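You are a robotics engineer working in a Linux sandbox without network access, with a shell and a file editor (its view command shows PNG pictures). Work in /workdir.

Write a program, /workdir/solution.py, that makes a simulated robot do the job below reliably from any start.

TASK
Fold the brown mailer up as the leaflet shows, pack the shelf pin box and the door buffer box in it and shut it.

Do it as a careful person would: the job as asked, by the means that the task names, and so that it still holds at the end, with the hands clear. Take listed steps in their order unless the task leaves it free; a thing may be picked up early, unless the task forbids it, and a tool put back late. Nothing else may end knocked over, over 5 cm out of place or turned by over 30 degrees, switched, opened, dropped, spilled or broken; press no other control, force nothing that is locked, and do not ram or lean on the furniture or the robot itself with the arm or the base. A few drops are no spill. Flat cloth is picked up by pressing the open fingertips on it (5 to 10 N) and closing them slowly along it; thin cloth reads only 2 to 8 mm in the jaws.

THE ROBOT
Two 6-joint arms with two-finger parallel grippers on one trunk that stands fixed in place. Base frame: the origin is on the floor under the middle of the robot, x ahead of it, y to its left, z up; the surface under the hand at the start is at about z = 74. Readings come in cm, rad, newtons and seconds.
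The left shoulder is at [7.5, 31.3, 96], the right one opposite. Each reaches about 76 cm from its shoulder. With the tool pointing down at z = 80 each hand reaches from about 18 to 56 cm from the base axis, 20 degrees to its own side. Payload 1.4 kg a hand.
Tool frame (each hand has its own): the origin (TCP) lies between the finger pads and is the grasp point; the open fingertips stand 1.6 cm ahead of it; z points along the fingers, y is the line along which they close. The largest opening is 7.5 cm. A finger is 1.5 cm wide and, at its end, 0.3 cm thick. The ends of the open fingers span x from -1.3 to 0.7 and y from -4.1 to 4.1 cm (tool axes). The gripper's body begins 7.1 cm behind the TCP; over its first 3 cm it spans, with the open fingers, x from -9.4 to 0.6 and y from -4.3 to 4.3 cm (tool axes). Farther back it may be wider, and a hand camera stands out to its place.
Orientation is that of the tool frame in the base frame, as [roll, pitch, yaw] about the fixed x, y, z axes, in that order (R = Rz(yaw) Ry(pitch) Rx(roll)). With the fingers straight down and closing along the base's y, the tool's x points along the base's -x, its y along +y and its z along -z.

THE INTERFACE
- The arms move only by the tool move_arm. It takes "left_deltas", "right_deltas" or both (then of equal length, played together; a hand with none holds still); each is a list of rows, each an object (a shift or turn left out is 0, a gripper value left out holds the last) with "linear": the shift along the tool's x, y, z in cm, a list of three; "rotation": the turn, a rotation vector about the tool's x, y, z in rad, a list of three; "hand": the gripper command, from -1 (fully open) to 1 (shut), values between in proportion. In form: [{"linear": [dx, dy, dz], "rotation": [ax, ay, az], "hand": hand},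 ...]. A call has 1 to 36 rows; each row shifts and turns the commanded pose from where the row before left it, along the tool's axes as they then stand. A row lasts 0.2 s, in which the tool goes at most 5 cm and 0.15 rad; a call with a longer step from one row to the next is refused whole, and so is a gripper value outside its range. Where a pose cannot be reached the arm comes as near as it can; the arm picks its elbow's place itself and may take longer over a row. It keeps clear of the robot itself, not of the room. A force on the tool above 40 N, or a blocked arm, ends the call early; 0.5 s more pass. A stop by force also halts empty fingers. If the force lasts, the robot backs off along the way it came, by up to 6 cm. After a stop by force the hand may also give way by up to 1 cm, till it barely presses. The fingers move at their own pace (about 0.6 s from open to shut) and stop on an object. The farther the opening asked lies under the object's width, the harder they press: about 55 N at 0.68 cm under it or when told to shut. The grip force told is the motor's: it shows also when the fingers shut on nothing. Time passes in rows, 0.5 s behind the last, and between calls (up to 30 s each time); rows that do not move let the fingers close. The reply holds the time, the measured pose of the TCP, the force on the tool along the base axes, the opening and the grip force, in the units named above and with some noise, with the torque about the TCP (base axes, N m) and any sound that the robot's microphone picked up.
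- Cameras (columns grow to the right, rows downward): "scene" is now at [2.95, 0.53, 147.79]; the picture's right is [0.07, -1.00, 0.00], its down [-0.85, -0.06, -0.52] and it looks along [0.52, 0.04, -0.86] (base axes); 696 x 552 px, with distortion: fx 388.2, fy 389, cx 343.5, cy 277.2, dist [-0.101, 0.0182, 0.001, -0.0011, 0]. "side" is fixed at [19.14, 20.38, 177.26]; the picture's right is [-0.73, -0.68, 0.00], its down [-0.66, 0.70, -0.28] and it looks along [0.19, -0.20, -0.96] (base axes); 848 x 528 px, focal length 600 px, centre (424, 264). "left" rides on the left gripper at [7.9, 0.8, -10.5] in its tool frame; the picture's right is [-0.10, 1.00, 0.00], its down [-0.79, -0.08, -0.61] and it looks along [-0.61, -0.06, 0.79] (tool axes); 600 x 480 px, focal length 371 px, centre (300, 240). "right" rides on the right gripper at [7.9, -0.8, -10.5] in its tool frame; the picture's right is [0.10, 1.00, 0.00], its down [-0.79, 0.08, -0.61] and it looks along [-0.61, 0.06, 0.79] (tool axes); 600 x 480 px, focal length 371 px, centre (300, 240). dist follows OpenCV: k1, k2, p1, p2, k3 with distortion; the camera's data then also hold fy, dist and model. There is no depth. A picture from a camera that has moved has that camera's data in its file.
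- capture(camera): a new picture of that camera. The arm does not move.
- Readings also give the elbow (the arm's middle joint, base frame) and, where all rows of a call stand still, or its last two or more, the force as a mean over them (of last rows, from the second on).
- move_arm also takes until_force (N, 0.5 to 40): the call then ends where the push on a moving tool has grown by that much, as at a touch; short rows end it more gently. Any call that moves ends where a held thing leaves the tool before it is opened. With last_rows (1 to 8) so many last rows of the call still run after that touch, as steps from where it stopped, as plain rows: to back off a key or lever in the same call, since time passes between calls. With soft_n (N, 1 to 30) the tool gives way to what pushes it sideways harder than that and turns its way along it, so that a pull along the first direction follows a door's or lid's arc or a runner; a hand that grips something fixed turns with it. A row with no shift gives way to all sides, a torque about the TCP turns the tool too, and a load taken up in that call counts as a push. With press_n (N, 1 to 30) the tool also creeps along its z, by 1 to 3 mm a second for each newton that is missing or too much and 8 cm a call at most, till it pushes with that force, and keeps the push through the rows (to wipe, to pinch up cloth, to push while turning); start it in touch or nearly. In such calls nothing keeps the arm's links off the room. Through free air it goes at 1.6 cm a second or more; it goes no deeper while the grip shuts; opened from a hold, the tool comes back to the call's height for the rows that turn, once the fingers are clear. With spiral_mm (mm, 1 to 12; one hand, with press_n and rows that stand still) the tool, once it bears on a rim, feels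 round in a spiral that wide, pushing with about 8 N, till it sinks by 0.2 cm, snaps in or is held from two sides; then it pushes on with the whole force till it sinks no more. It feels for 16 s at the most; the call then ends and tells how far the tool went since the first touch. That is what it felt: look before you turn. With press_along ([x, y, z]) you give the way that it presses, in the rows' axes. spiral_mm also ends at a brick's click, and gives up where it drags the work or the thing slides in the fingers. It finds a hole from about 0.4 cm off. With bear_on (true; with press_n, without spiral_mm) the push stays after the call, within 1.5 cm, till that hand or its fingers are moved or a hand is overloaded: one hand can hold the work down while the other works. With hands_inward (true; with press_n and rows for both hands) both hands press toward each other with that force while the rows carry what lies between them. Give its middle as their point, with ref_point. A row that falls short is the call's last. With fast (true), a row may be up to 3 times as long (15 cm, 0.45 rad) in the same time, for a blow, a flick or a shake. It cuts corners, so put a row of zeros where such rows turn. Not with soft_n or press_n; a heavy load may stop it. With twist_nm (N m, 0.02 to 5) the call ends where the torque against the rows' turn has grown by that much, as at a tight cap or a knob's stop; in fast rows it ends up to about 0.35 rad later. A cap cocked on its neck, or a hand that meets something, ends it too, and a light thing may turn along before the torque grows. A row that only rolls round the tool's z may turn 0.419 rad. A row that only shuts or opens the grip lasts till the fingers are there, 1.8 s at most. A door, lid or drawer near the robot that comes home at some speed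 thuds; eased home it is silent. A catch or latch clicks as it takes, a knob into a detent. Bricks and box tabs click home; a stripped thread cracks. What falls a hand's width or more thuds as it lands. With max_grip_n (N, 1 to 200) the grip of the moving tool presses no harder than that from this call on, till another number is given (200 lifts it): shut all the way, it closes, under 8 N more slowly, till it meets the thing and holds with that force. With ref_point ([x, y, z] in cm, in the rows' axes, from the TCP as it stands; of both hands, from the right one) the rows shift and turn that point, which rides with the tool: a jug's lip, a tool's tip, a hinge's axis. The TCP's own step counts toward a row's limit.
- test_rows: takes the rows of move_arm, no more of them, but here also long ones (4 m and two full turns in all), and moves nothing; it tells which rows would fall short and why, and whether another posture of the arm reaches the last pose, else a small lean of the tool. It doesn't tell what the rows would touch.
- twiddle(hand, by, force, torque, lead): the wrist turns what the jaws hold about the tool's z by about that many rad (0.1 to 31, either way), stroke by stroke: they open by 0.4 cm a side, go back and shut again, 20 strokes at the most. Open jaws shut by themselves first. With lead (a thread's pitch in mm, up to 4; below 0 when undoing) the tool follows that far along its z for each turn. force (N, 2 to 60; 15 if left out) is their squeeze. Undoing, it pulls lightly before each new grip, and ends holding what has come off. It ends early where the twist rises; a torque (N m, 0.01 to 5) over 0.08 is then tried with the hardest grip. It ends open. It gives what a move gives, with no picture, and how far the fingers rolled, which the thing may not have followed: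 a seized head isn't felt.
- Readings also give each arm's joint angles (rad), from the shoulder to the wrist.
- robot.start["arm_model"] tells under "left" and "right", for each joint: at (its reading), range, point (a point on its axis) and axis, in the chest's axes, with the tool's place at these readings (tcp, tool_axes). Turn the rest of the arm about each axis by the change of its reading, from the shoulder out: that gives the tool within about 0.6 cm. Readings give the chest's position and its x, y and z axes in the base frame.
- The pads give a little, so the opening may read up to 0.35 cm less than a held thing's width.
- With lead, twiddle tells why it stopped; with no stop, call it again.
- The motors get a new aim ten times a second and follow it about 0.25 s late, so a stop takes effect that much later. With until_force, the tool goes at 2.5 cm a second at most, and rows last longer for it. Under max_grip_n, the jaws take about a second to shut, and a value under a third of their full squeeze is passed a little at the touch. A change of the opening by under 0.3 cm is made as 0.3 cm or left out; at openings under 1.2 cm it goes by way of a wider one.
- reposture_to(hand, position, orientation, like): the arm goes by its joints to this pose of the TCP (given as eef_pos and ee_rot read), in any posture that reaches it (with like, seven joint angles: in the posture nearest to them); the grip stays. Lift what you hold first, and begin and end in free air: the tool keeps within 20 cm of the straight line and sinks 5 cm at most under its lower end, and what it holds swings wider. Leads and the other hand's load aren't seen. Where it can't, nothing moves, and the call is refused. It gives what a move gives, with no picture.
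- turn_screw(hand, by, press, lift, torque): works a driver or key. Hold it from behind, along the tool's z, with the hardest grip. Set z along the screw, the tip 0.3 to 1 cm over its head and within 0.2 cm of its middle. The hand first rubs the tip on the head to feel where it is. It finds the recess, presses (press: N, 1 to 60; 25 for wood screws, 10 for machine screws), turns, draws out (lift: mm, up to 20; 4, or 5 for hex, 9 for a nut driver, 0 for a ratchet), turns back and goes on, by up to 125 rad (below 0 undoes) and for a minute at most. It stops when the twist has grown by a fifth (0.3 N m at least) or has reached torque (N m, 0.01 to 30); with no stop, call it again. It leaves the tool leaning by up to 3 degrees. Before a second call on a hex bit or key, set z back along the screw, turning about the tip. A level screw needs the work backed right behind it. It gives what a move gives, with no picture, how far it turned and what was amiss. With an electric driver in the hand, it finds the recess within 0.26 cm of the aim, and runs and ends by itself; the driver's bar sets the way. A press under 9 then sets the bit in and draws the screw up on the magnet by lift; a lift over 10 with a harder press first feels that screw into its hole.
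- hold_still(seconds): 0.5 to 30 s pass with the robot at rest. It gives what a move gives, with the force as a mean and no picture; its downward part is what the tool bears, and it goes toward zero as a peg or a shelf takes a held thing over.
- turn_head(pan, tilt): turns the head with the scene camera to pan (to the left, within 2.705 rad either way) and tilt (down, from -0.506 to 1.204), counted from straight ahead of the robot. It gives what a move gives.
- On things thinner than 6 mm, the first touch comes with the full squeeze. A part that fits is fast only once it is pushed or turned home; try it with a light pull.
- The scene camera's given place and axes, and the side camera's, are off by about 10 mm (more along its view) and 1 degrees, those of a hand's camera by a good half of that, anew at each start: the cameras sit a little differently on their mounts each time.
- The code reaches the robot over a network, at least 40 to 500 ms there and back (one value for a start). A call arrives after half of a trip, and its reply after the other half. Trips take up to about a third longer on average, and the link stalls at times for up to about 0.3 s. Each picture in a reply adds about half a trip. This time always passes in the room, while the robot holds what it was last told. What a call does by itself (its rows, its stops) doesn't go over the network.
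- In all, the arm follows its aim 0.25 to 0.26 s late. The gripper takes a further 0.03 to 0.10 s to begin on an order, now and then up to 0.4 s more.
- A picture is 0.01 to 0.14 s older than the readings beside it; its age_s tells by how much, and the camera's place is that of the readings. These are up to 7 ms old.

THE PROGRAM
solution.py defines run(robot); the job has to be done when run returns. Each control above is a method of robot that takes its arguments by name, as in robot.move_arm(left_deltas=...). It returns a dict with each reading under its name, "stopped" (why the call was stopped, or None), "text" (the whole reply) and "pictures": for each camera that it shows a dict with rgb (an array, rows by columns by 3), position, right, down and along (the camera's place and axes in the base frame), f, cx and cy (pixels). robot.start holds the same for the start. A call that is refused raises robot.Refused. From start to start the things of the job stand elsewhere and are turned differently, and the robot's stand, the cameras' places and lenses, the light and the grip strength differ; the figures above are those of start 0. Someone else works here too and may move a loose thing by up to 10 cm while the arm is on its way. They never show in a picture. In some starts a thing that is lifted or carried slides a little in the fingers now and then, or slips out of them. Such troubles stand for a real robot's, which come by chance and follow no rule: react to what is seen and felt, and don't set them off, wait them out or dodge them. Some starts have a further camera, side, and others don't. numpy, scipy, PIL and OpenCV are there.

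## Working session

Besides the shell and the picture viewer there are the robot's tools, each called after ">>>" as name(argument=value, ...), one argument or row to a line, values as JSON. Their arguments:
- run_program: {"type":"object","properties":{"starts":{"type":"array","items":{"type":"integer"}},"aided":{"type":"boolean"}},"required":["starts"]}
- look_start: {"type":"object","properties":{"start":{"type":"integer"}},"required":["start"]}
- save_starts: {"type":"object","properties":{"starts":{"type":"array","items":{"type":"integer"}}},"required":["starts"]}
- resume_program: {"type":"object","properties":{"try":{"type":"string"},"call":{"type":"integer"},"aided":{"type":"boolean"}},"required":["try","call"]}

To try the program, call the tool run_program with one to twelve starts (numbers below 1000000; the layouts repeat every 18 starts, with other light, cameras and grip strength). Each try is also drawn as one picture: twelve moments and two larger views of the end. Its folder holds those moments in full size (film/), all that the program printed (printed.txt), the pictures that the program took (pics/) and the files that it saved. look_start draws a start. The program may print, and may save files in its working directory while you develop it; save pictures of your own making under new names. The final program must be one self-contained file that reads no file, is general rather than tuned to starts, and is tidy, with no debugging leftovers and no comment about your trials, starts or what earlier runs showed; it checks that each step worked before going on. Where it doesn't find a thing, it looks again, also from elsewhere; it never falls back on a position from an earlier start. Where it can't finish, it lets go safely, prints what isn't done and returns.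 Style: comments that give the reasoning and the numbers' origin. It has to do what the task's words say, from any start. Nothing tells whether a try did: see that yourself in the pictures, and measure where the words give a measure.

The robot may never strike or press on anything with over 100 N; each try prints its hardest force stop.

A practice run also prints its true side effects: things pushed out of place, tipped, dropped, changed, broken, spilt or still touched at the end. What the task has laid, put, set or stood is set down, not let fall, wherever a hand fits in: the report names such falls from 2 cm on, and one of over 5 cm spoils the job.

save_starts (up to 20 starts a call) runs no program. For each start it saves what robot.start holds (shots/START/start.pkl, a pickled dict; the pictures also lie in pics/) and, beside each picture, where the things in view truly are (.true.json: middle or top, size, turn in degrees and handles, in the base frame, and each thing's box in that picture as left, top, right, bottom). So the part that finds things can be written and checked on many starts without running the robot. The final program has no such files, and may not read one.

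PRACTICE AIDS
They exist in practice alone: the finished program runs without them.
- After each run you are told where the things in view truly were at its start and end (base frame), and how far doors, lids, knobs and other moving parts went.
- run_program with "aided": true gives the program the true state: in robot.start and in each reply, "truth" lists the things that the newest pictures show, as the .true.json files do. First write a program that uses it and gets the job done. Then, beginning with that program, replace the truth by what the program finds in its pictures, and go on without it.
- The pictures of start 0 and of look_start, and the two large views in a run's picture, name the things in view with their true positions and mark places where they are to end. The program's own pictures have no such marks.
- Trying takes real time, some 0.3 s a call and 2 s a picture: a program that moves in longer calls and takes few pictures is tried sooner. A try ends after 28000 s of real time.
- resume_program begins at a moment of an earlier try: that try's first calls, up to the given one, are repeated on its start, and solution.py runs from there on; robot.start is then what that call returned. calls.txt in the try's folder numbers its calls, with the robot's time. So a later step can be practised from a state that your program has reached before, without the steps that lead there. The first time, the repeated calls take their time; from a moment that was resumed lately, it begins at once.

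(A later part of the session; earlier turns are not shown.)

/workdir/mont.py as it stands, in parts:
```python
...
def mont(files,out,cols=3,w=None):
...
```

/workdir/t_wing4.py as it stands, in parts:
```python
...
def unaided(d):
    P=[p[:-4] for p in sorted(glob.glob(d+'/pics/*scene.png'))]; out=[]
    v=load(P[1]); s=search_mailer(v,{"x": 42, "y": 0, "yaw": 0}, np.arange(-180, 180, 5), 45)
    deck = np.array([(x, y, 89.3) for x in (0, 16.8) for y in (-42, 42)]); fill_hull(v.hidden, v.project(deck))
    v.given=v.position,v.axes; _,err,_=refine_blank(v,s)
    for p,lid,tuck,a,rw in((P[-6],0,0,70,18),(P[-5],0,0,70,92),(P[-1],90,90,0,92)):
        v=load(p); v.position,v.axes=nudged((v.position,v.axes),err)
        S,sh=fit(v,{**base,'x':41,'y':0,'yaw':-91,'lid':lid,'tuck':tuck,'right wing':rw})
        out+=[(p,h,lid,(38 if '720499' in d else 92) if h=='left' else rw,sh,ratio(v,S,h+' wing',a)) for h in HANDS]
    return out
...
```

>>> run_program(
  starts=[385492,988483,854459,192042,109083,691460,339793,882248,246395,338950,724606,555795],
)

```text
start 385492: the program ran to its end; ended at 1082 s after 368 calls; force stops 0; side effects: none; picture: runs/122_start385492/film.png
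truly, at the start (base frame, cm): brown mailer middle [30.3, -1.3, 74.1], turned -91.0 degrees; shelf pin box middle [39.7, 30.0, 74.9], turned -76.0 degrees; brown mailer inside top [30.7, -1.3, 74.3], turned -91.0 degrees; door buffer box middle [21.1, -36.4, 74.9], turned 23.0 degrees; brown mailer left outer wall middle [30.6, 12.7, 74.1], turned to 0.0 degrees (shut 90.0, open 0.0); brown mailer left wall top middle [30.7, 16.2, 74.1], turned to 0.0 degrees (shut 90.0, open 0.0); brown mailer left inner wall middle [30.8, 19.6, 74.1], turned to 0.0 degrees (shut 90.0, open 0.0); brown mailer left back ear middle [40.3, 12.0, 74.1], turned to 0.0 degrees (shut 90.0, open 0.0); brown mailer left front ear middle [20.9, 12.5, 74.1], turned to -0.0 degrees (shut 90.0, open 0.0); brown mailer right outer wall middle [29.9, -15.3, 74.1], turned to 0.0 degrees (shut 90.0, open 0.0); brown mailer right wall top middle [29.8, -18.8, 74.1], turned to 0.0 degrees (shut 90.0, open 0.0); brown mailer right inner wall middle [29.7, -22.2, 74.1], turned to 0.0 degrees (shut 90.0, open 0.0); brown mailer right front ear middle [20.3, -14.5, 74.1], turned to -0.0 degrees (shut 90.0, open 0.0); brown mailer back wall middle [40.1, -1.5, 74.1], turned to -0.0 degrees (shut 90.0, open 0.0); brown mailer right back ear middle [39.6, -15.0, 74.1], turned to 0.0 degrees (shut 90.0, open 0.0); brown mailer front wall middle [20.5, -1.0, 74.1], turned to 0.0 degrees (shut 90.0, open 0.0)
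truly, at the end (base frame, cm): brown mailer middle [43.6, 0.4, 74.1], turned -91.0 degrees; shelf pin box middle [43.6, 4.5, 75.2], turned 178.0 degrees; brown mailer inside top [44.0, 0.3, 74.3], turned -91.0 degrees; door buffer box middle [43.7, -3.8, 75.2], turned -1.0 degrees
truly, parts that move: brown mailer left outer wall turns from 90 (shut) to 0 (open) degrees: 0 at the start, 0 to 90.4 on the way, 89.6 at the end; brown mailer left wall top turns from 90 (shut) to 0 (open) degrees: 0 at the start, -0.1 to 99 on the way, 89.8 at the end; brown mailer left inner wall turns from 90 (shut) to 0 (open) degrees: 0 at the start, 0 to 109 on the way, 89.5 at the end; brown mailer left back ear turns from 90 (shut) to 0 (open) degrees: 0 at the start, -8.1 to 157 on the way, 89.6 at the end; brown mailer left front ear turns from 90 (shut) to 0 (open) degrees: -0 at the start, -24.6 to 158.4 on the way, 89.6 at the end; brown mailer right outer wall turns from 90 (shut) to 0 (open) degrees: 0 at the start, 0 to 90.4 on the way, 89.6 at the end; brown mailer right wall top turns from 90 (shut) to 0 (open) degrees: 0 at the start, -0.1 to 98.9 on the way, 90 at the end; brown mailer right inner wall turns from 90 (shut) to 0 (open) degrees: 0 at the start, 0 to 109.3 on the way, 89.3 at the end
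The mailer is folded, packed and shut.

start 988483: the program ran to its end; ended at 1035 s after 368 calls; force stops 0; side effects: none; picture: runs/122_start988483/film.png
truly, at the start (base frame, cm): brown mailer middle [24.9, 1.6, 74.1], turned -78.0 degrees; shelf pin box middle [59.4, 39.4, 74.9], turned 70.0 degrees; brown mailer inside top [25.3, 1.7, 74.3], turned -78.0 degrees; door buffer box middle [47.2, -44.2, 74.9], turned 169.0 degrees; brown mailer left inner wall middle [20.6, 22.1, 74.1], turned to 0.0 degrees (shut 90.0, open 0.0); brown mailer right inner wall middle [29.2, -18.8, 74.1], turned to 0.0 degrees (shut 90.0, open 0.0); brown mailer left wall top middle [21.3, 18.8, 74.1], turned to 0.0 degrees (shut 90.0, open 0.0); brown mailer left back ear middle [31.6, 16.8, 74.1], turned to 0.0 degrees (shut 90.0, open 0.0); brown mailer right wall top middle [28.5, -15.5, 74.1], turned to 0.0 degrees (shut 90.0, open 0.0); brown mailer left outer wall middle [22.0, 15.4, 74.1], turned to 0.0 degrees (shut 90.0, open 0.0); brown mailer left lid wing middle [41.6, 17.5, 74.1], turned to 0.0 degrees (shut 90.0, open 0.0); brown mailer right front ear middle [18.2, -13.5, 74.1], turned to -0.0 degrees (shut 90.0, open 0.0); brown mailer right outer wall middle [27.8, -12.1, 74.1], turned to 0.0 degrees (shut 90.0, open 0.0); brown mailer right back ear middle [37.1, -9.6, 74.1], turned to 0.0 degrees (shut 90.0, open 0.0)
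truly, at the end (base frame, cm): brown mailer middle [41.7, 1.9, 74.1], turned -90.0 degrees; shelf pin box middle [41.9, 5.9, 75.2], turned 0.0 degrees; brown mailer inside top [42.1, 1.9, 74.3], turned -90.0 degrees; door buffer box middle [42.1, -2.0, 75.2], turned -179.0 degrees; brown mailer left wall top middle [41.7, 12.5, 80.4], turned to 91.2 degrees (shut 90.0, open 0.0)
truly, parts that move: brown mailer left inner wall turns from 90 (shut) to 0 (open) degrees: 0 at the start, 0 to 103.8 on the way, 88.2 at the end; brown mailer right inner wall turns from 90 (shut) to 0 (open) degrees: 0 at the start, 0 to 105.7 on the way, 87.9 at the end; brown mailer left wall top turns from 90 (shut) to 0 (open) degrees: 0 at the start, 0 to 98.8 on the way, 91.2 at the end; brown mailer left back ear turns from 90 (shut) to 0 (open) degrees: 0 at the start, -13.8 to 155.5 on the way, 89.6 at the end; brown mailer right wall top turns from 90 (shut) to 0 (open) degrees: 0 at the start, -0.1 to 98.6 on the way, 91.4 at the end; brown mailer left outer wall turns from 90 (shut) to 0 (open) degrees: 0 at the start, 0 to 90.4 on the way, 89.6 at the end; brown mailer left lid wing turns from 90 (shut) to 0 (open) degrees: 0 at the start, 0 to 168.7 on the way, 92 at the end; brown mailer right front ear turns from 90 (shut) to 0 (open) degrees: -0 at the start, -21.9 to 154.5 on the way, 89.6 at the end
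The mailer is folded, packed and shut.

start 854459: the program ran to its end; ended at 1092 s after 385 calls; force stops 0; side effects: none; picture: runs/122_start854459/film.png
truly, at the start (base frame, cm): brown mailer middle [31.5, -2.2, 74.1], turned -59.0 degrees; shelf pin box middle [46.4, 26.7, 74.9], turned -2.0 degrees; brown mailer inside top [31.8, -2.0, 74.3], turned -59.0 degrees; door buffer box middle [64.1, -38.9, 74.9], turned -102.0 degrees; brown mailer right outer wall middle [38.6, -14.2, 74.1], turned to 0.0 degrees (shut 90.0, open 0.0); brown mailer right wall top middle [40.4, -17.2, 74.1], turned to 0.0 degrees (shut 90.0, open 0.0); brown mailer right front ear middle [30.0, -18.7, 74.1], turned to -0.0 degrees (shut 90.0, open 0.0); brown mailer right inner wall middle [42.1, -20.2, 74.1], turned to 0.0 degrees (shut 90.0, open 0.0); brown mailer left back ear middle [32.9, 14.3, 74.1], turned to 0.0 degrees (shut 90.0, open 0.0); brown mailer right back ear middle [46.6, -8.9, 74.1], turned to 0.0 degrees (shut 90.0, open 0.0); brown mailer left outer wall middle [24.3, 9.9, 74.1], turned to 0.0 degrees (shut 90.0, open 0.0); brown mailer left wall top middle [22.5, 12.9, 74.1], turned to 0.0 degrees (shut 90.0, open 0.0); brown mailer back wall middle [39.9, 2.8, 74.1], turned to -0.0 degrees (shut 90.0, open 0.0); brown mailer front wall middle [23.0, -7.2, 74.1], turned to 0.0 degrees (shut 90.0, open 0.0); brown mailer left lid wing middle [42.2, 18.2, 74.1], turned to 0.0 degrees (shut 90.0, open 0.0); brown mailer left inner wall middle [20.8, 15.8, 74.1], turned to 0.0 degrees (shut 90.0, open 0.0)
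truly, at the end (base frame, cm): brown mailer middle [43.0, -0.1, 74.1], turned -92.0 degrees; shelf pin box middle [43.3, 3.6, 75.2], turned -3.0 degrees; brown mailer inside top [43.4, -0.1, 74.3], turned -92.0 degrees; door buffer box middle [42.8, -4.2, 75.2], turned -2.0 degrees
truly, parts that move: brown mailer right outer wall turns from 90 (shut) to 0 (open) degrees: 0 at the start, 0 to 90.4 on the way, 89.6 at the end; brown mailer right wall top turns from 90 (shut) to 0 (open) degrees: 0 at the start, -0.1 to 98 on the way, 90.1 at the end; brown mailer right front ear turns from 90 (shut) to 0 (open) degrees: -0 at the start, -23 to 154.1 on the way, 89.6 at the end; brown mailer right inner wall turns from 90 (shut) to 0 (open) degrees: 0 at the start, 0 to 102.8 on the way, 89.3 at the end; brown mailer left back ear turns from 90 (shut) to 0 (open) degrees: 0 at the start, -5.6 to 154.3 on the way, 89.6 at the end; brown mailer right back ear turns from 90 (shut) to 0 (open) degrees: 0 at the start, -5.6 to 149.8 on the way, 89.6 at the end; brown mailer left outer wall turns from 90 (shut) to 0 (open) degrees: 0 at the start, 0 to 90.4 on the way, 89.6 at the end; brown mailer left wall top turns from 90 (shut) to 0 (open) degrees: 0 at the start, -0.1 to 99 on the way, 93.7 at the end
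The mailer is folded, packed and shut.

start 192042: the program ran to its end; ended at 1048 s after 392 calls; force stops 0; side effects: none; picture: runs/122_start192042/film.png
truly, at the start (base frame, cm): brown mailer middle [31.7, 6.2, 74.1], turned -125.0 degrees; shelf pin box middle [38.4, 38.9, 74.9], turned 140.0 degrees; brown mailer inside top [32.0, 5.9, 74.3], turned -125.0 degrees; door buffer box middle [43.2, -28.3, 74.9], turned 30.0 degrees; brown mailer left front ear middle [31.5, 22.8, 74.1], turned to -0.0 degrees (shut 90.0, open 0.0); brown mailer left outer wall middle [39.7, 17.7, 74.1], turned to 0.0 degrees (shut 90.0, open 0.0); brown mailer left wall top middle [41.7, 20.5, 74.1], turned to 0.0 degrees (shut 90.0, open 0.0); brown mailer left inner wall middle [43.7, 23.3, 74.1], turned to 0.0 degrees (shut 90.0, open 0.0); brown mailer front wall middle [23.7, 11.8, 74.1], turned to 0.0 degrees (shut 90.0, open 0.0); brown mailer left back ear middle [47.3, 11.7, 74.1], turned to 0.0 degrees (shut 90.0, open 0.0); brown mailer back wall middle [39.7, 0.6, 74.1], turned to -0.0 degrees (shut 90.0, open 0.0); brown mailer right front ear middle [16.0, 0.6, 74.1], turned to -0.0 degrees (shut 90.0, open 0.0); brown mailer right lid wing middle [40.9, -14.9, 74.1], turned to 0.0 degrees (shut 90.0, open 0.0); brown mailer left lid wing middle [54.7, 4.9, 74.1], turned to 0.0 degrees (shut 90.0, open 0.0); brown mailer right outer wall middle [23.7, -5.3, 74.1], turned to 0.0 degrees (shut 90.0, open 0.0); brown mailer lid middle [47.6, -4.9, 74.1], turned to -0.0 degrees (shut 90.0, open 0.0)
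truly, at the end (base frame, cm): brown mailer middle [42.0, -1.0, 74.1], turned -95.0 degrees; shelf pin box middle [42.6, 2.5, 75.2], turned 174.0 degrees; brown mailer inside top [42.4, -1.1, 74.3], turned -95.0 degrees; door buffer box middle [41.8, -5.2, 75.2], turned -5.0 degrees
truly, parts that move: brown mailer left front ear turns from 90 (shut) to 0 (open) degrees: -0 at the start, -20.5 to 156.8 on the way, 89.6 at the end; brown mailer left outer wall turns from 90 (shut) to 0 (open) degrees: 0 at the start, 0 to 90.4 on the way, 89.6 at the end; brown mailer left wall top turns from 90 (shut) to 0 (open) degrees: 0 at the start, -0.1 to 98.9 on the way, 94 at the end; brown mailer left inner wall turns from 90 (shut) to 0 (open) degrees: 0 at the start, 0 to 105 on the way, 85.3 at the end; brown mailer front wall turns from 90 (shut) to 0 (open) degrees: 0 at the start, 0 to 143.7 on the way, 89.3 at the end; brown mailer left back ear turns from 90 (shut) to 0 (open) degrees: 0 at the start, -12.1 to 157.7 on the way, 89.6 at the end; brown mailer back wall turns from 90 (shut) to 0 (open) degrees: -0 at the start, -0 to 140.7 on the way, 91.1 at the end; brown mailer right front ear turns from 90 (shut) to 0 (open) degrees: -0 at the start, -20.5 to 151 on the way, 89.6 at the end
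Trouble while trying to pack the door buffer box: stopped in row 2 (right hand): the held thing left the tool; the commanded pose is now the measured one
The mailer is folded, packed and shut.

start 109083: the program ran to its end; ended at 1066 s after 386 calls; force stops 0; side effects: none; picture: runs/122_start109083/film.png
truly, at the start (base frame, cm): brown mailer middle [44.6, 13.1, 74.1], turned -78.0 degrees; shelf pin box middle [53.0, 47.7, 74.9], turned 116.0 degrees; brown mailer inside top [44.9, 13.2, 74.3], turned -78.0 degrees; door buffer box middle [44.9, -29.7, 74.9], turned -117.0 degrees; brown mailer left inner wall middle [40.2, 33.6, 74.1], turned to 0.0 degrees (shut 90.0, open 0.0); brown mailer left wall top middle [40.9, 30.2, 74.1], turned to 0.0 degrees (shut 90.0, open 0.0); brown mailer left front ear middle [32.3, 24.3, 74.1], turned to -0.0 degrees (shut 90.0, open 0.0); brown mailer left outer wall middle [41.6, 26.8, 74.1], turned to 0.0 degrees (shut 90.0, open 0.0); brown mailer left back ear middle [51.2, 28.3, 74.1], turned to 0.0 degrees (shut 90.0, open 0.0); brown mailer right inner wall middle [48.9, -7.4, 74.1], turned to 0.0 degrees (shut 90.0, open 0.0)
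truly, at the end (base frame, cm): brown mailer middle [42.1, -0.4, 74.1], turned -89.0 degrees; shelf pin box middle [42.2, 3.6, 75.2], turned -180.0 degrees; brown mailer inside top [42.5, -0.4, 74.3], turned -89.0 degrees; door buffer box middle [42.8, -4.4, 75.2], turned -179.0 degrees; brown mailer left wall top middle [41.9, 10.1, 80.4], turned to 91.5 degrees (shut 90.0, open 0.0)
truly, parts that move: brown mailer left inner wall turns from 90 (shut) to 0 (open) degrees: 0 at the start, 0 to 109.2 on the way, 87.9 at the end; brown mailer left wall top turns from 90 (shut) to 0 (open) degrees: 0 at the start, -0.2 to 97.7 on the way, 91.5 at the end; brown mailer left front ear turns from 90 (shut) to 0 (open) degrees: -0 at the start, -17.5 to 161.1 on the way, 89.6 at the end; brown mailer left outer wall turns from 90 (shut) to 0 (open) degrees: 0 at the start, 0 to 90.4 on the way, 89.6 at the end; brown mailer left back ear turns from 90 (shut) to 0 (open) degrees: 0 at the start, -18 to 156.3 on the way, 89.6 at the end; brown mailer right inner wall turns from 90 (shut) to 0 (open) degrees: 0 at the start, 0 to 110.9 on the way, 89.7 at the end; brown mailer front wall turns from 90 (shut) to 0 (open) degrees: 0 at the start, 0 to 142.6 on the way, 89.3 at the end; brown mailer back wall turns from 90 (shut) to 0 (open) degrees: -0 at the start, -0 to 142.8 on the way, 91.1 at the end
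The mailer is folded, packed and shut.

start 691460: the program ran to its end; ended at 1045 s after 390 calls; force stops 0; side effects: none; picture: runs/122_start691460/film.png
truly, at the start (base frame, cm): brown mailer middle [41.6, 3.1, 74.1], turned -67.0 degrees; shelf pin box middle [49.6, 35.2, 74.9], turned 164.0 degrees; brown mailer inside top [41.9, 3.3, 74.3], turned -67.0 degrees; door buffer box middle [35.9, -30.4, 74.9], turned 176.0 degrees; brown mailer front wall middle [32.6, -0.7, 74.1], turned to 0.0 degrees (shut 90.0, open 0.0); brown mailer right front ear middle [37.9, -13.1, 74.1], turned to -0.0 degrees (shut 90.0, open 0.0); brown mailer right outer wall middle [47.0, -9.8, 74.1], turned to 0.0 degrees (shut 90.0, open 0.0); brown mailer left front ear middle [27.4, 11.8, 74.1], turned to -0.0 degrees (shut 90.0, open 0.0); brown mailer right wall top middle [48.4, -13.0, 74.1], turned to 0.0 degrees (shut 90.0, open 0.0); brown mailer right inner wall middle [49.7, -16.1, 74.1], turned to 0.0 degrees (shut 90.0, open 0.0); brown mailer left outer wall middle [36.1, 16.0, 74.1], turned to 0.0 degrees (shut 90.0, open 0.0); brown mailer left inner wall middle [33.4, 22.4, 74.1], turned to 0.0 degrees (shut 90.0, open 0.0); brown mailer back wall middle [50.6, 7.0, 74.1], turned to -0.0 degrees (shut 90.0, open 0.0); brown mailer right back ear middle [55.7, -5.5, 74.1], turned to 0.0 degrees (shut 90.0, open 0.0); brown mailer left wall top middle [34.8, 19.2, 74.1], turned to 0.0 degrees (shut 90.0, open 0.0); brown mailer left back ear middle [45.2, 19.3, 74.1], turned to 0.0 degrees (shut 90.0, open 0.0)
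truly, at the end (base frame, cm): brown mailer middle [40.5, 1.4, 74.1], turned -89.0 degrees; shelf pin box middle [40.8, 5.7, 75.2], turned -180.0 degrees; brown mailer inside top [40.9, 1.4, 74.3], turned -89.0 degrees; door buffer box middle [40.9, -2.7, 75.2], turned -179.0 degrees; brown mailer left wall top middle [40.2, 11.9, 80.5], turned to 90.0 degrees (shut 90.0, open 0.0)
truly, parts that move: brown mailer front wall turns from 90 (shut) to 0 (open) degrees: 0 at the start, 0 to 144.6 on the way, 89.3 at the end; brown mailer right front ear turns from 90 (shut) to 0 (open) degrees: -0 at the start, -23 to 151.4 on the way, 89.6 at the end; brown mailer right outer wall turns from 90 (shut) to 0 (open) degrees: 0 at the start, 0 to 90.4 on the way, 89.6 at the end; brown mailer left front ear turns from 90 (shut) to 0 (open) degrees: -0 at the start, -23 to 157.2 on the way, 89.6 at the end; brown mailer right wall top turns from 90 (shut) to 0 (open) degrees: 0 at the start, -0.1 to 99 on the way, 90.5 at the end; brown mailer right inner wall turns from 90 (shut) to 0 (open) degrees: 0 at the start, 0 to 109.7 on the way, 88.9 at the end; brown mailer left outer wall turns from 90 (shut) to 0 (open) degrees: 0 at the start, 0 to 90.4 on the way, 89.6 at the end; brown mailer left inner wall turns from 90 (shut) to 0 (open) degrees: 0 at the start, 0 to 109.1 on the way, 89.4 at the end
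The mailer is folded, packed and shut.

start 339793: the program ran to its end; ended at 1012 s after 385 calls; force stops 0; side effects: none; picture: runs/122_start339793/film.png
truly, at the start (base frame, cm): brown mailer middle [27.5, -1.4, 74.1], turned -115.0 degrees; shelf pin box middle [29.2, 27.7, 74.9], turned -56.0 degrees; brown mailer inside top [27.9, -1.6, 74.3], turned -115.0 degrees; door buffer box middle [51.0, -36.2, 74.9], turned -132.0 degrees; brown mailer left outer wall middle [33.4, 11.3, 74.1], turned to 0.0 degrees (shut 90.0, open 0.0); brown mailer left wall top middle [34.8, 14.4, 74.1], turned to 0.0 degrees (shut 90.0, open 0.0); brown mailer left back ear middle [41.9, 6.7, 74.1], turned to 0.0 degrees (shut 90.0, open 0.0); brown mailer left inner wall middle [36.3, 17.5, 74.1], turned to 0.0 degrees (shut 90.0, open 0.0); brown mailer left front ear middle [24.4, 14.9, 74.1], turned to -0.0 degrees (shut 90.0, open 0.0); brown mailer back wall middle [36.4, -5.6, 74.1], turned to -0.0 degrees (shut 90.0, open 0.0); brown mailer front wall middle [18.6, 2.7, 74.1], turned to 0.0 degrees (shut 90.0, open 0.0); brown mailer left lid wing middle [50.4, 1.3, 74.1], turned to 0.0 degrees (shut 90.0, open 0.0); brown mailer lid middle [45.1, -9.6, 74.1], turned to -0.0 degrees (shut 90.0, open 0.0); brown mailer right outer wall middle [21.6, -14.1, 74.1], turned to 0.0 degrees (shut 90.0, open 0.0); brown mailer right back ear middle [30.6, -17.7, 74.1], turned to 0.0 degrees (shut 90.0, open 0.0); brown mailer right wall top middle [20.2, -17.3, 74.1], turned to 0.0 degrees (shut 90.0, open 0.0)
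truly, at the end (base frame, cm): brown mailer middle [43.1, 1.2, 74.1], turned -87.0 degrees; shelf pin box middle [43.2, 5.3, 75.2], turned 2.0 degrees; brown mailer inside top [43.5, 1.2, 74.3], turned -87.0 degrees; door buffer box middle [43.5, -3.0, 75.2], turned -177.0 degrees
truly, parts that move: brown mailer left outer wall turns from 90 (shut) to 0 (open) degrees: 0 at the start, 0 to 90.4 on the way, 89.6 at the end; brown mailer left wall top turns from 90 (shut) to 0 (open) degrees: 0 at the start, -0.1 to 98.8 on the way, 90 at the end; brown mailer left back ear turns from 90 (shut) to 0 (open) degrees: 0 at the start, -6.7 to 157.4 on the way, 89.6 at the end; brown mailer left inner wall turns from 90 (shut) to 0 (open) degrees: 0 at the start, 0 to 110.7 on the way, 89.4 at the end; brown mailer left front ear turns from 90 (shut) to 0 (open) degrees: -0 at the start, -26.6 to 158.6 on the way, 89.6 at the end; brown mailer back wall turns from 90 (shut) to 0 (open) degrees: -0 at the start, -0 to 138.1 on the way, 90.9 at the end; brown mailer front wall turns from 90 (shut) to 0 (open) degrees: 0 at the start, 0 to 145.9 on the way, 89.5 at the end; brown mailer left lid wing turns from 90 (shut) to 0 (open) degrees: 0 at the start, 0 to 164.4 on the way, 91 at the end
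The mailer is folded, packed and shut.

start 882248: the program ran to its end; ended at 1060 s after 402 calls; force stops 0; side effects: none; picture: runs/122_start882248/film.png
truly, at the start (base frame, cm): brown mailer middle [44.7, -1.2, 74.1], turned -120.0 degrees; shelf pin box middle [39.1, 25.2, 74.9], turned -150.0 degrees; brown mailer inside top [45.0, -1.4, 74.3], turned -120.0 degrees; door buffer box middle [52.2, -43.8, 74.9], turned -13.0 degrees; brown mailer front wall middle [36.2, 3.8, 74.1], turned to 0.0 degrees (shut 90.0, open 0.0); brown mailer right inner wall middle [34.1, -19.2, 74.1], turned to 0.0 degrees (shut 90.0, open 0.0); brown mailer right wall top middle [35.8, -16.2, 74.1], turned to 0.0 degrees (shut 90.0, open 0.0); brown mailer right outer wall middle [37.6, -13.2, 74.1], turned to 0.0 degrees (shut 90.0, open 0.0); brown mailer right back ear middle [46.2, -17.7, 74.1], turned to 0.0 degrees (shut 90.0, open 0.0); brown mailer left front ear middle [43.2, 15.4, 74.1], turned to -0.0 degrees (shut 90.0, open 0.0); brown mailer right front ear middle [29.5, -7.9, 74.1], turned to -0.0 degrees (shut 90.0, open 0.0); brown mailer right lid wing middle [55.4, -21.5, 74.1], turned to 0.0 degrees (shut 90.0, open 0.0); brown mailer left outer wall middle [51.8, 10.9, 74.1], turned to 0.0 degrees (shut 90.0, open 0.0); brown mailer back wall middle [53.1, -6.2, 74.1], turned to -0.0 degrees (shut 90.0, open 0.0); brown mailer left wall top middle [53.5, 13.9, 74.1], turned to 0.0 degrees (shut 90.0, open 0.0); brown mailer left inner wall middle [55.3, 16.9, 74.1], turned to 0.0 degrees (shut 90.0, open 0.0)
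truly, at the end (base frame, cm): brown mailer middle [43.6, 0.1, 74.1], turned -86.0 degrees; shelf pin box middle [43.6, 4.1, 75.2], turned -176.0 degrees; brown mailer inside top [44.0, 0.1, 74.3], turned -86.0 degrees; door buffer box middle [44.3, -4.0, 75.2], turned 4.0 degrees; brown mailer left wall top middle [42.8, 10.6, 80.5], turned to 90.0 degrees (shut 90.0, open 0.0)
truly, parts that move: brown mailer front wall turns from 90 (shut) to 0 (open) degrees: 0 at the start, 0 to 145.1 on the way, 89.2 at the end; brown mailer right inner wall turns from 90 (shut) to 0 (open) degrees: 0 at the start, 0 to 106.9 on the way, 88.8 at the end; brown mailer right wall top turns from 90 (shut) to 0 (open) degrees: 0 at the start, -0.1 to 98.5 on the way, 90.6 at the end; brown mailer right outer wall turns from 90 (shut) to 0 (open) degrees: 0 at the start, 0 to 90.4 on the way, 89.6 at the end; brown mailer right back ear turns from 90 (shut) to 0 (open) degrees: 0 at the start, -17.5 to 155.1 on the way, 89.6 at the end; brown mailer left front ear turns from 90 (shut) to 0 (open) degrees: -0 at the start, -24.3 to 158.6 on the way, 89.6 at the end; brown mailer right front ear turns from 90 (shut) to 0 (open) degrees: -0 at the start, -24.3 to 148.9 on the way, 89.6 at the end; brown mailer right lid wing turns from 90 (shut) to 0 (open) degrees: 0 at the start, 0 to 164.7 on the way, 90.6 at the end
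The mailer is folded, packed and shut.

start 246395: the program ran to its end; ended at 1068 s after 381 calls; force stops 0; side effects: none; picture: runs/122_start246395/film.png
truly, at the start (base frame, cm): brown mailer middle [33.2, -1.2, 74.1], turned -87.0 degrees; shelf pin box middle [29.4, 31.3, 74.9], turned 13.0 degrees; brown mailer inside top [33.6, -1.2, 74.3], turned -87.0 degrees; door buffer box middle [28.2, -37.7, 74.9], turned 40.0 degrees; brown mailer left outer wall middle [32.4, 12.7, 74.1], turned to 0.0 degrees (shut 90.0, open 0.0); brown mailer left wall top middle [32.2, 16.2, 74.1], turned to 0.0 degrees (shut 90.0, open 0.0); brown mailer left inner wall middle [32.0, 19.6, 74.1], turned to 0.0 degrees (shut 90.0, open 0.0); brown mailer left front ear middle [22.7, 11.6, 74.1], turned to -0.0 degrees (shut 90.0, open 0.0); brown mailer left back ear middle [42.1, 12.8, 74.1], turned to 0.0 degrees (shut 90.0, open 0.0); brown mailer front wall middle [23.5, -1.8, 74.1], turned to 0.0 degrees (shut 90.0, open 0.0); brown mailer back wall middle [43.0, -0.7, 74.1], turned to -0.0 degrees (shut 90.0, open 0.0); brown mailer right front ear middle [24.4, -15.3, 74.1], turned to -0.0 degrees (shut 90.0, open 0.0); brown mailer left lid wing middle [52.1, 12.0, 74.1], turned to 0.0 degrees (shut 90.0, open 0.0); brown mailer right outer wall middle [34.1, -15.2, 74.1], turned to 0.0 degrees (shut 90.0, open 0.0); brown mailer right wall top middle [34.3, -18.7, 74.1], turned to 0.0 degrees (shut 90.0, open 0.0); brown mailer right inner wall middle [34.5, -22.1, 74.1], turned to 0.0 degrees (shut 90.0, open 0.0)
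truly, at the end (base frame, cm): brown mailer middle [43.5, 0.8, 74.1], turned -87.0 degrees; shelf pin box middle [43.6, 4.7, 75.2], turned 2.0 degrees; door buffer box middle [43.9, -3.4, 75.2], turned 2.0 degrees
truly, parts that move: brown mailer left outer wall turns from 90 (shut) to 0 (open) degrees: 0 at the start, 0 to 90.4 on the way, 89.6 at the end; brown mailer left wall top turns from 90 (shut) to 0 (open) degrees: 0 at the start, -0.1 to 98.9 on the way, 90.9 at the end; brown mailer left inner wall turns from 90 (shut) to 0 (open) degrees: 0 at the start, 0 to 110.9 on the way, 88.5 at the end; brown mailer left front ear turns from 90 (shut) to 0 (open) degrees: -0 at the start, -27.4 to 157.6 on the way, 89.6 at the end; brown mailer left back ear turns from 90 (shut) to 0 (open) degrees: 0 at the start, -9.9 to 159.8 on the way, 89.6 at the end; brown mailer front wall turns from 90 (shut) to 0 (open) degrees: 0 at the start, 0 to 146.2 on the way, 89.4 at the end; brown mailer back wall turns from 90 (shut) to 0 (open) degrees: -0 at the start, -0 to 139.6 on the way, 91 at the end; brown mailer right front ear turns from 90 (shut) to 0 (open) degrees: -0 at the start, -27.4 to 149 on the way, 89.6 at the end
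The mailer is folded, packed and shut.

start 338950: the program ran to its end; ended at 1190 s after 425 calls; force stops 1, the hardest at 42 N; side effects: none; picture: runs/122_start338950/film.png
truly, at the start (base frame, cm): brown mailer middle [42.7, 14.4, 74.1], turned -114.0 degrees; shelf pin box middle [60.9, 42.1, 74.9], turned 161.0 degrees; brown mailer inside top [43.1, 14.3, 74.3], turned -114.0 degrees; door buffer box middle [36.4, -20.1, 74.9], turned 111.0 degrees; brown mailer right inner wall middle [34.2, -4.7, 74.1], turned to 0.0 degrees (shut 90.0, open 0.0); brown mailer right front ear middle [28.4, 6.1, 74.1], turned to -0.0 degrees (shut 90.0, open 0.0); brown mailer right wall top middle [35.6, -1.5, 74.1], turned to 0.0 degrees (shut 90.0, open 0.0); brown mailer right outer wall middle [37.0, 1.6, 74.1], turned to 0.0 degrees (shut 90.0, open 0.0); brown mailer right back ear middle [46.1, -1.8, 74.1], turned to 0.0 degrees (shut 90.0, open 0.0); brown mailer front wall middle [33.8, 18.4, 74.1], turned to 0.0 degrees (shut 90.0, open 0.0); brown mailer back wall middle [51.7, 10.4, 74.1], turned to -0.0 degrees (shut 90.0, open 0.0); brown mailer right lid wing middle [55.7, -4.6, 74.1], turned to 0.0 degrees (shut 90.0, open 0.0); brown mailer left front ear middle [39.4, 30.7, 74.1], turned to -0.0 degrees (shut 90.0, open 0.0); brown mailer lid middle [60.5, 6.5, 74.1], turned to -0.0 degrees (shut 90.0, open 0.0); brown mailer left outer wall middle [48.4, 27.2, 74.1], turned to 0.0 degrees (shut 90.0, open 0.0); brown mailer left inner wall middle [51.2, 33.5, 74.1], turned to 0.0 degrees (shut 90.0, open 0.0)
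truly, at the end (base frame, cm): brown mailer middle [42.1, 1.0, 74.1], turned -93.0 degrees; shelf pin box middle [42.6, 5.0, 75.2], turned 177.0 degrees; door buffer box middle [42.6, -3.2, 75.2], turned 177.0 degrees
truly, parts that move: brown mailer right inner wall turns from 90 (shut) to 0 (open) degrees: 0 at the start, 0 to 109 on the way, 89.8 at the end; brown mailer right front ear turns from 90 (shut) to 0 (open) degrees: -0 at the start, -24.1 to 148 on the way, 89.6 at the end; brown mailer right wall top turns from 90 (shut) to 0 (open) degrees: 0 at the start, -0.1 to 99.5 on the way, 89.6 at the end; brown mailer right outer wall turns from 90 (shut) to 0 (open) degrees: 0 at the start, 0 to 90.4 on the way, 89.6 at the end; brown mailer right back ear turns from 90 (shut) to 0 (open) degrees: 0 at the start, -17.3 to 151.2 on the way, 89.6 at the end; brown mailer front wall turns from 90 (shut) to 0 (open) degrees: 0 at the start, 0 to 145 on the way, 89.3 at the end; brown mailer back wall turns from 90 (shut) to 0 (open) degrees: -0 at the start, -0 to 142.5 on the way, 91.1 at the end; brown mailer right lid wing turns from 90 (shut) to 0 (open) degrees: 0 at the start, 0 to 164.9 on the way, 91.4 at the end
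Trouble while trying to fold the right side over and click it home: stopped in row 29 (right hand): the force on the tool passed its limit at 42 N (the readings are from after the stop); the commanded pose is now the measured one
Trouble while trying to pack the door buffer box: stopped in row 11 (right hand): the held thing left the tool; the commanded pose is now the measured one
The mailer is folded, packed and shut.

start 724606: the program ran to its end; ended at 997 s after 367 calls; force stops 0; side effects: none; picture: runs/122_start724606/film.png
truly, at the start (base frame, cm): brown mailer middle [35.1, -3.2, 74.1], turned -76.0 degrees; shelf pin box middle [34.5, 32.6, 74.9], turned -167.0 degrees; brown mailer inside top [35.5, -3.1, 74.3], turned -76.0 degrees; door buffer box middle [50.1, -38.7, 74.9], turned -131.0 degrees; brown mailer right outer wall middle [38.4, -16.8, 74.1], turned to 0.0 degrees (shut 90.0, open 0.0); brown mailer right wall top middle [39.3, -20.2, 74.1], turned to 0.0 degrees (shut 90.0, open 0.0); brown mailer right front ear middle [28.9, -18.6, 74.1], turned to -0.0 degrees (shut 90.0, open 0.0); brown mailer right inner wall middle [40.1, -23.6, 74.1], turned to 0.0 degrees (shut 90.0, open 0.0); brown mailer left wall top middle [31.0, 13.8, 74.1], turned to 0.0 degrees (shut 90.0, open 0.0); brown mailer left outer wall middle [31.8, 10.4, 74.1], turned to 0.0 degrees (shut 90.0, open 0.0); brown mailer left inner wall middle [30.2, 17.1, 74.1], turned to 0.0 degrees (shut 90.0, open 0.0); brown mailer right back ear middle [47.7, -14.1, 74.1], turned to 0.0 degrees (shut 90.0, open 0.0); brown mailer left front ear middle [22.6, 7.6, 74.1], turned to -0.0 degrees (shut 90.0, open 0.0); brown mailer front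 wall middle [25.6, -5.5, 74.1], turned to 0.0 degrees (shut 90.0, open 0.0); brown mailer left back ear middle [41.4, 12.1, 74.1], turned to 0.0 degrees (shut 90.0, open 0.0); brown mailer back wall middle [44.7, -0.9, 74.1], turned to -0.0 degrees (shut 90.0, open 0.0)
truly, at the end (base frame, cm): brown mailer middle [41.2, -0.5, 74.1], turned -87.0 degrees; shelf pin box middle [41.3, 3.3, 75.2], turned -177.0 degrees; brown mailer inside top [41.6, -0.4, 74.3], turned -87.0 degrees; door buffer box middle [41.8, -4.8, 75.2], turned -177.0 degrees
truly, parts that move: brown mailer right outer wall turns from 90 (shut) to 0 (open) degrees: 0 at the start, 0 to 90.4 on the way, 89.6 at the end; brown mailer right wall top turns from 90 (shut) to 0 (open) degrees: 0 at the start, -0.1 to 98.6 on the way, 89.8 at the end; brown mailer right front ear turns from 90 (shut) to 0 (open) degrees: -0 at the start, -22.8 to 149.7 on the way, 89.6 at the end; brown mailer right inner wall turns from 90 (shut) to 0 (open) degrees: 0 at the start, 0 to 104.1 on the way, 89.6 at the end; brown mailer left wall top turns from 90 (shut) to 0 (open) degrees: 0 at the start, -0.1 to 99.2 on the way, 93.5 at the end; brown mailer left outer wall turns from 90 (shut) to 0 (open) degrees: 0 at the start, 0 to 90.4 on the way, 89.6 at the end; brown mailer left inner wall turns from 90 (shut) to 0 (open) degrees: 0 at the start, 0 to 104.9 on the way, 85.8 at the end; brown mailer right back ear turns from 90 (shut) to 0 (open) degrees: 0 at the start, -20.6 to 152.9 on the way, 89.6 at the end
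The mailer is folded, packed and shut.

start 555795: the program ran to its end; ended at 994 s after 371 calls; force stops 0; side effects: none; picture: runs/122_start555795/film.png
truly, at the start (base frame, cm): brown mailer middle [26.9, 11.8, 74.1], turned -107.0 degrees; shelf pin box middle [42.6, 38.3, 74.9], turned 132.0 degrees; brown mailer inside top [27.3, 11.7, 74.3], turned -107.0 degrees; door buffer box middle [53.5, -11.9, 74.9], turned -132.0 degrees; brown mailer left outer wall middle [31.0, 25.2, 74.1], turned to 0.0 degrees (shut 90.0, open 0.0); brown mailer left wall top middle [32.0, 28.6, 74.1], turned to 0.0 degrees (shut 90.0, open 0.0); brown mailer left inner wall middle [32.9, 31.8, 74.1], turned to 0.0 degrees (shut 90.0, open 0.0); brown mailer left back ear middle [40.1, 21.9, 74.1], turned to 0.0 degrees (shut 90.0, open 0.0); brown mailer left front ear middle [21.5, 27.5, 74.1], turned to -0.0 degrees (shut 90.0, open 0.0); brown mailer back wall middle [36.3, 9.0, 74.1], turned to -0.0 degrees (shut 90.0, open 0.0); brown mailer front wall middle [17.6, 14.6, 74.1], turned to 0.0 degrees (shut 90.0, open 0.0); brown mailer left lid wing middle [49.2, 17.7, 74.1], turned to 0.0 degrees (shut 90.0, open 0.0); brown mailer lid middle [45.5, 6.2, 74.1], turned to -0.0 degrees (shut 90.0, open 0.0); brown mailer right outer wall middle [22.9, -1.6, 74.1], turned to 0.0 degrees (shut 90.0, open 0.0); brown mailer right inner wall middle [20.9, -8.2, 74.1], turned to 0.0 degrees (shut 90.0, open 0.0); brown mailer right back ear middle [32.3, -3.9, 74.1], turned to 0.0 degrees (shut 90.0, open 0.0)
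truly, at the end (base frame, cm): brown mailer middle [42.4, 0.6, 74.1], turned -86.0 degrees; shelf pin box middle [42.4, 4.5, 75.2], turned -176.0 degrees; brown mailer inside top [42.8, 0.6, 74.3], turned -86.0 degrees; door buffer box middle [43.5, -3.7, 75.2], turned -176.0 degrees; brown mailer left wall top middle [41.7, 11.0, 80.4], turned to 93.6 degrees (shut 90.0, open 0.0)
truly, parts that move: brown mailer left outer wall turns from 90 (shut) to 0 (open) degrees: 0 at the start, 0 to 90.4 on the way, 89.6 at the end; brown mailer left wall top turns from 90 (shut) to 0 (open) degrees: 0 at the start, -0.1 to 98.6 on the way, 93.6 at the end; brown mailer left inner wall turns from 90 (shut) to 0 (open) degrees: 0 at the start, 0 to 107.7 on the way, 85.7 at the end; brown mailer left back ear turns from 90 (shut) to 0 (open) degrees: 0 at the start, -14.8 to 160 on the way, 89.6 at the end; brown mailer left front ear turns from 90 (shut) to 0 (open) degrees: -0 at the start, -24.4 to 160.7 on the way, 89.6 at the end; brown mailer back wall turns from 90 (shut) to 0 (open) degrees: -0 at the start, -0 to 142 on the way, 91 at the end; brown mailer front wall turns from 90 (shut) to 0 (open) degrees: 0 at the start, 0 to 145.1 on the way, 89.3 at the end; brown mailer left lid wing turns from 90 (shut) to 0 (open) degrees: 0 at the start, 0 to 166.9 on the way, 91.8 at the end
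The mailer is folded, packed and shut.
```

```bash
cd /workdir && ls runs/122_start192042 runs/122_start192042/film; cat mont.py; for d in runs/122_*; do echo $d; cat $d/printed.txt; done; grep -n -i -E "left the tool|passed its limit|thud" runs/122_*/calls.txt | cut -c1-400
```

```text
runs/122_start192042:
calls.txt
film
film.png
pics
printed.txt
solution.py

runs/122_start192042/film:
00_0s.png
01_51s.png
02_126s.png
03_247s.png
04_451s.png
05_567s.png
06_711s.png
07_733s.png
08_827s.png
09_888s.png
10_1017s.png
11_1048s.png
import cv2,sys,numpy as np
def mont(files,out,cols=3,w=None):
    ims=[cv2.imread(f) if isinstance(f,str) else f for f in files]
    if w: ims=[cv2.resize(i,(w,int(i.shape[0]*w/i.shape[1])),interpolation=cv2.INTER_AREA) for i in ims]
    H=max(i.shape[0] for i in ims);W=max(i.shape[1] for i in ims)
    rows=(len(ims)+cols-1)//cols
    M=np.zeros((rows*H,cols*W,3),np.uint8)
    for k,i in enumerate(ims):
        M[k//cols*H:k//cols*H+i.shape[0],k%cols*W:k%cols*W+i.shape[1]]=i
    cv2.imwrite(out,M)
if __name__=='__main__':
    mont(sys.argv[4:],sys.argv[1],int(sys.argv[2]),int(sys.argv[3]))
runs/122_start109083
The mailer is folded, packed and shut.
runs/122_start192042
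Trouble while trying to pack the door buffer box: stopped in row 2 (right hand): the held thing left the tool; the commanded pose is now the measured one
The mailer is folded, packed and shut.
runs/122_start246395
The mailer is folded, packed and shut.
runs/122_start338950
Trouble while trying to fold the right side over and click it home: stopped in row 29 (right hand): the force on the tool passed its limit at 42 N (the readings are from after the stop); the commanded pose is now the measured one
Trouble while trying to pack the door buffer box: stopped in row 11 (right hand): the held thing left the tool; the commanded pose is now the measured one
The mailer is folded, packed and shut.
runs/122_start339793
The mailer is folded, packed and shut.
runs/122_start385492
The mailer is folded, packed and shut.
runs/122_start555795
The mailer is folded, packed and shut.
runs/122_start691460
The mailer is folded, packed and shut.
runs/122_start724606
The mailer is folded, packed and shut.
runs/122_start854459
The mailer is folded, packed and shut.
runs/122_start882248
The mailer is folded, packed and shut.
runs/122_start988483
The mailer is folded, packed and shut.
```

View /workdir/runs/122_start338950/film.png

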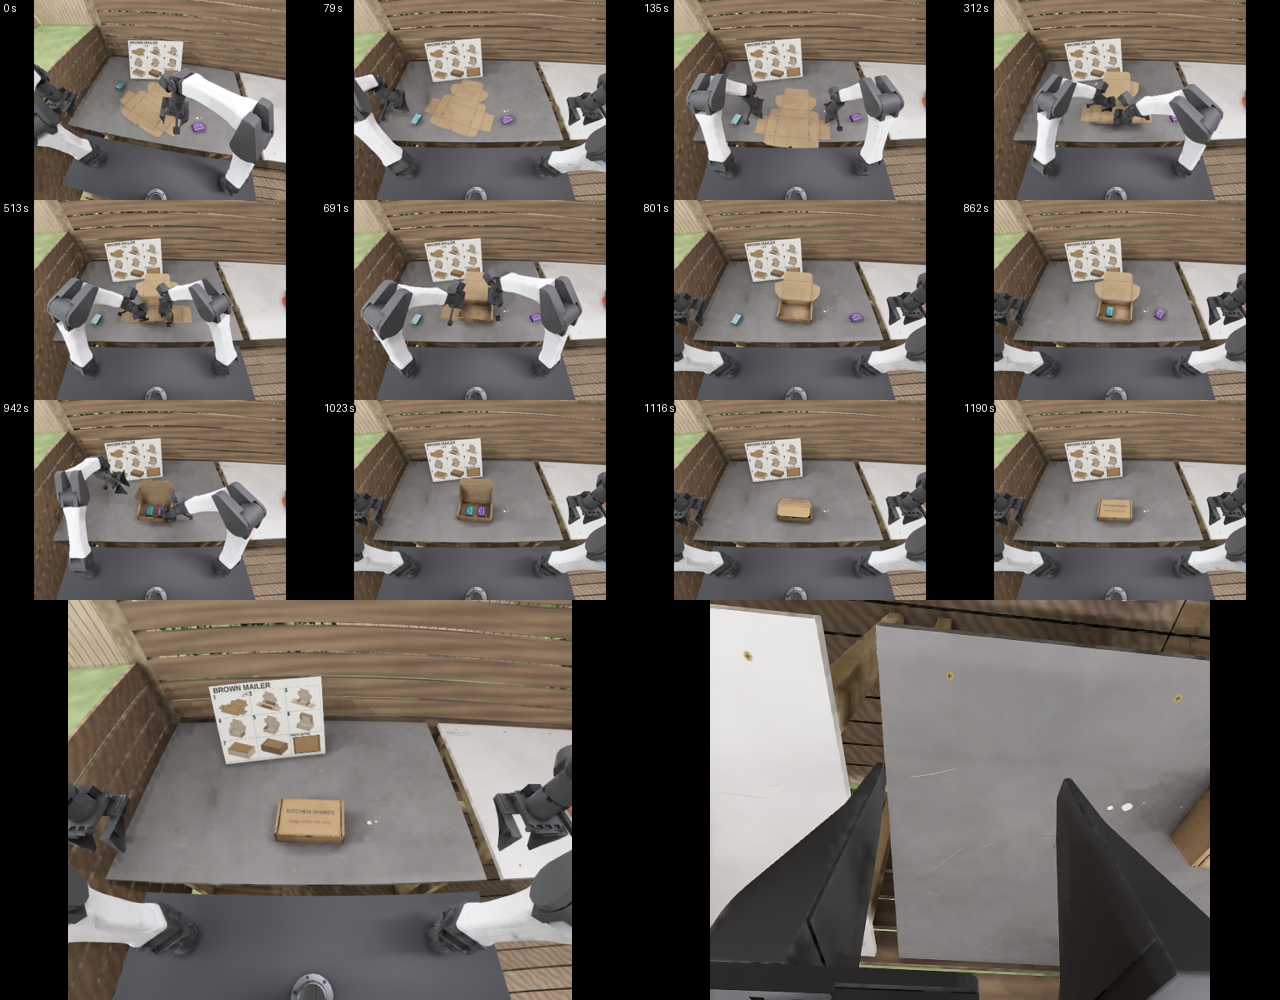

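```bash
cd /workdir && cat > t_ends.py <<'EOF'
import glob,sys,cv2
from mont import mont
run=sys.argv[1]
ims=[]
for d in sorted(glob.glob(f'runs/{run}_*')):
    f=sorted(glob.glob(d+'/film/*'))[-1]
    im=cv2.imread(f)
    c=cv2.resize(im[235:375,255:435],None,fx=2.2,fy=2.2,interpolation=cv2.INTER_CUBIC)
    cv2.putText(c,d.split('start')[1],(4,16),0,0.55,(0,255,255),1)
    ims.append(c)
mont(ims,f'ends_{run}.png',4)
EOF
python3 t_ends.py 122; ls runs/122_start338950/pics | tail -8; tail -5 runs/122_start338950/calls.txt | cut -c1-200
```

```text
455_right.json
455_right.png
461_scene.json
461_scene.png
464_right.json
464_right.png
466_scene.json
466_scene.png
421 1182.8 s move_arm
422 1185.8 s move_arm
423 1186.0 s capture
424 1189.5 s move_arm
425 1189.8 s capture
```

View /workdir/ends_122.png

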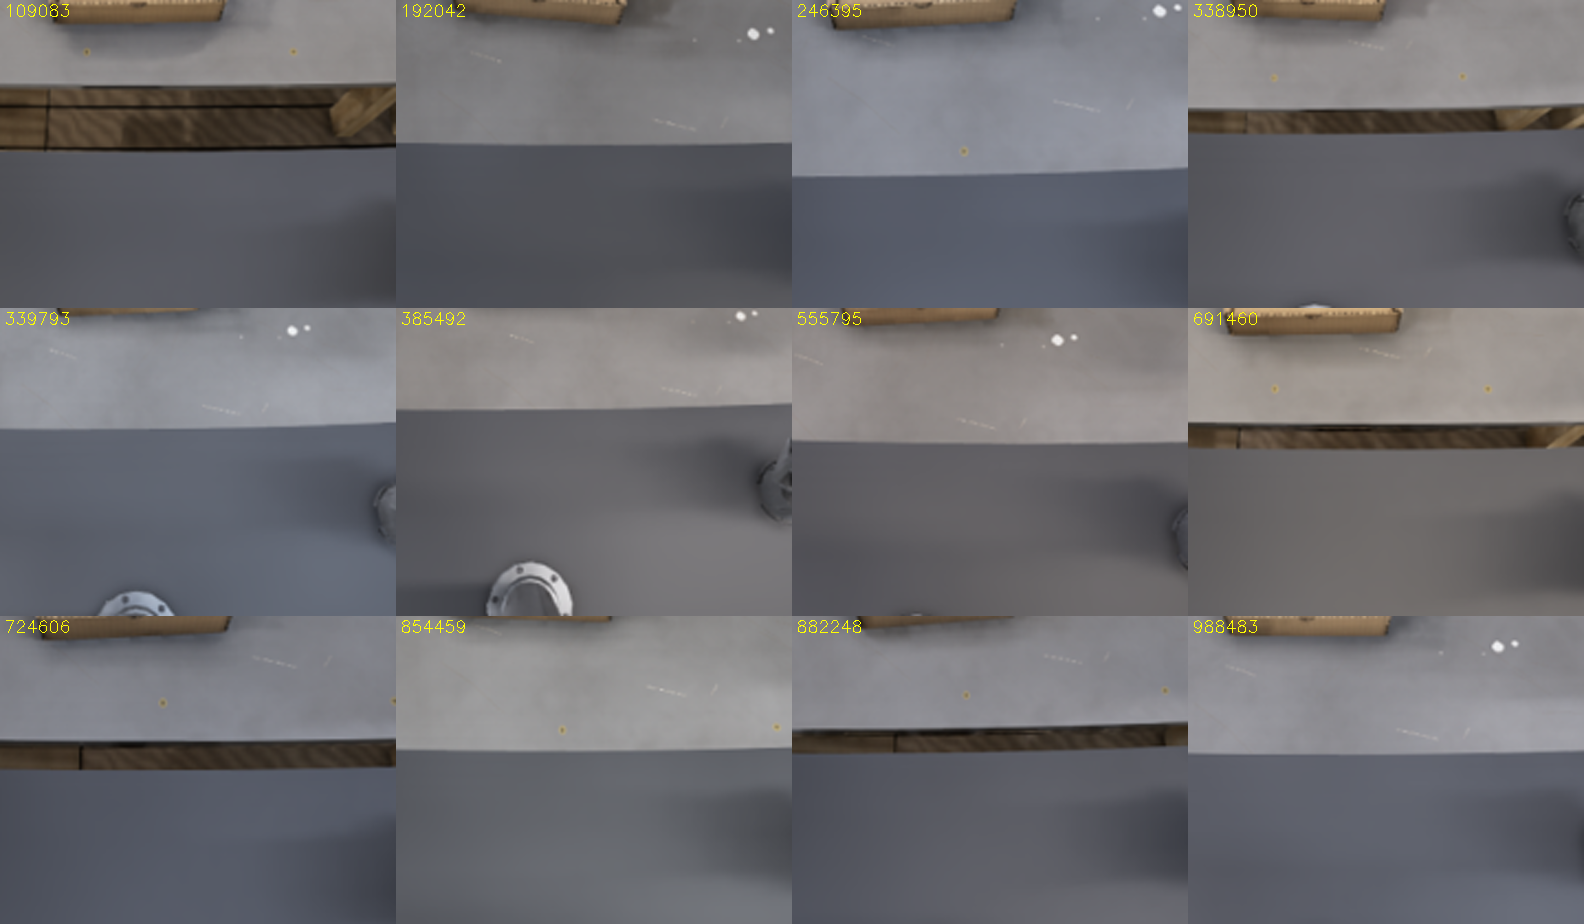

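```bash
cd /workdir && cat > t_ends.py <<'EOF'
import glob,sys,cv2
from mont import mont
run=sys.argv[1]
ims=[];hs=[]
for d in sorted(glob.glob(f'runs/{run}_*')):
    im=cv2.imread(sorted(glob.glob(d+'/pics/*scene.png'))[-1])
    h,w=im.shape[:2]
    c=cv2.resize(im[h//2-35:h//2+85,w//2-85:w//2+75],None,fx=2.4,fy=2.4,interpolation=cv2.INTER_CUBIC)
    cv2.putText(c,d.split('start')[1],(4,16),0,0.55,(0,255,255),1)
    ims.append(c)
    im=cv2.imread(sorted(glob.glob(d+'/pics/*right.png'))[-1])
    cv2.putText(im,d.split('start')[1],(4,26),0,0.9,(0,255,255),2)
    hs.append(im)
mont(ims,f'ends_{run}.png',4)
mont(hs,f'ends_hand_{run}.png',4,384)
EOF
python3 t_ends.py 122
```

```text
(no output)
```

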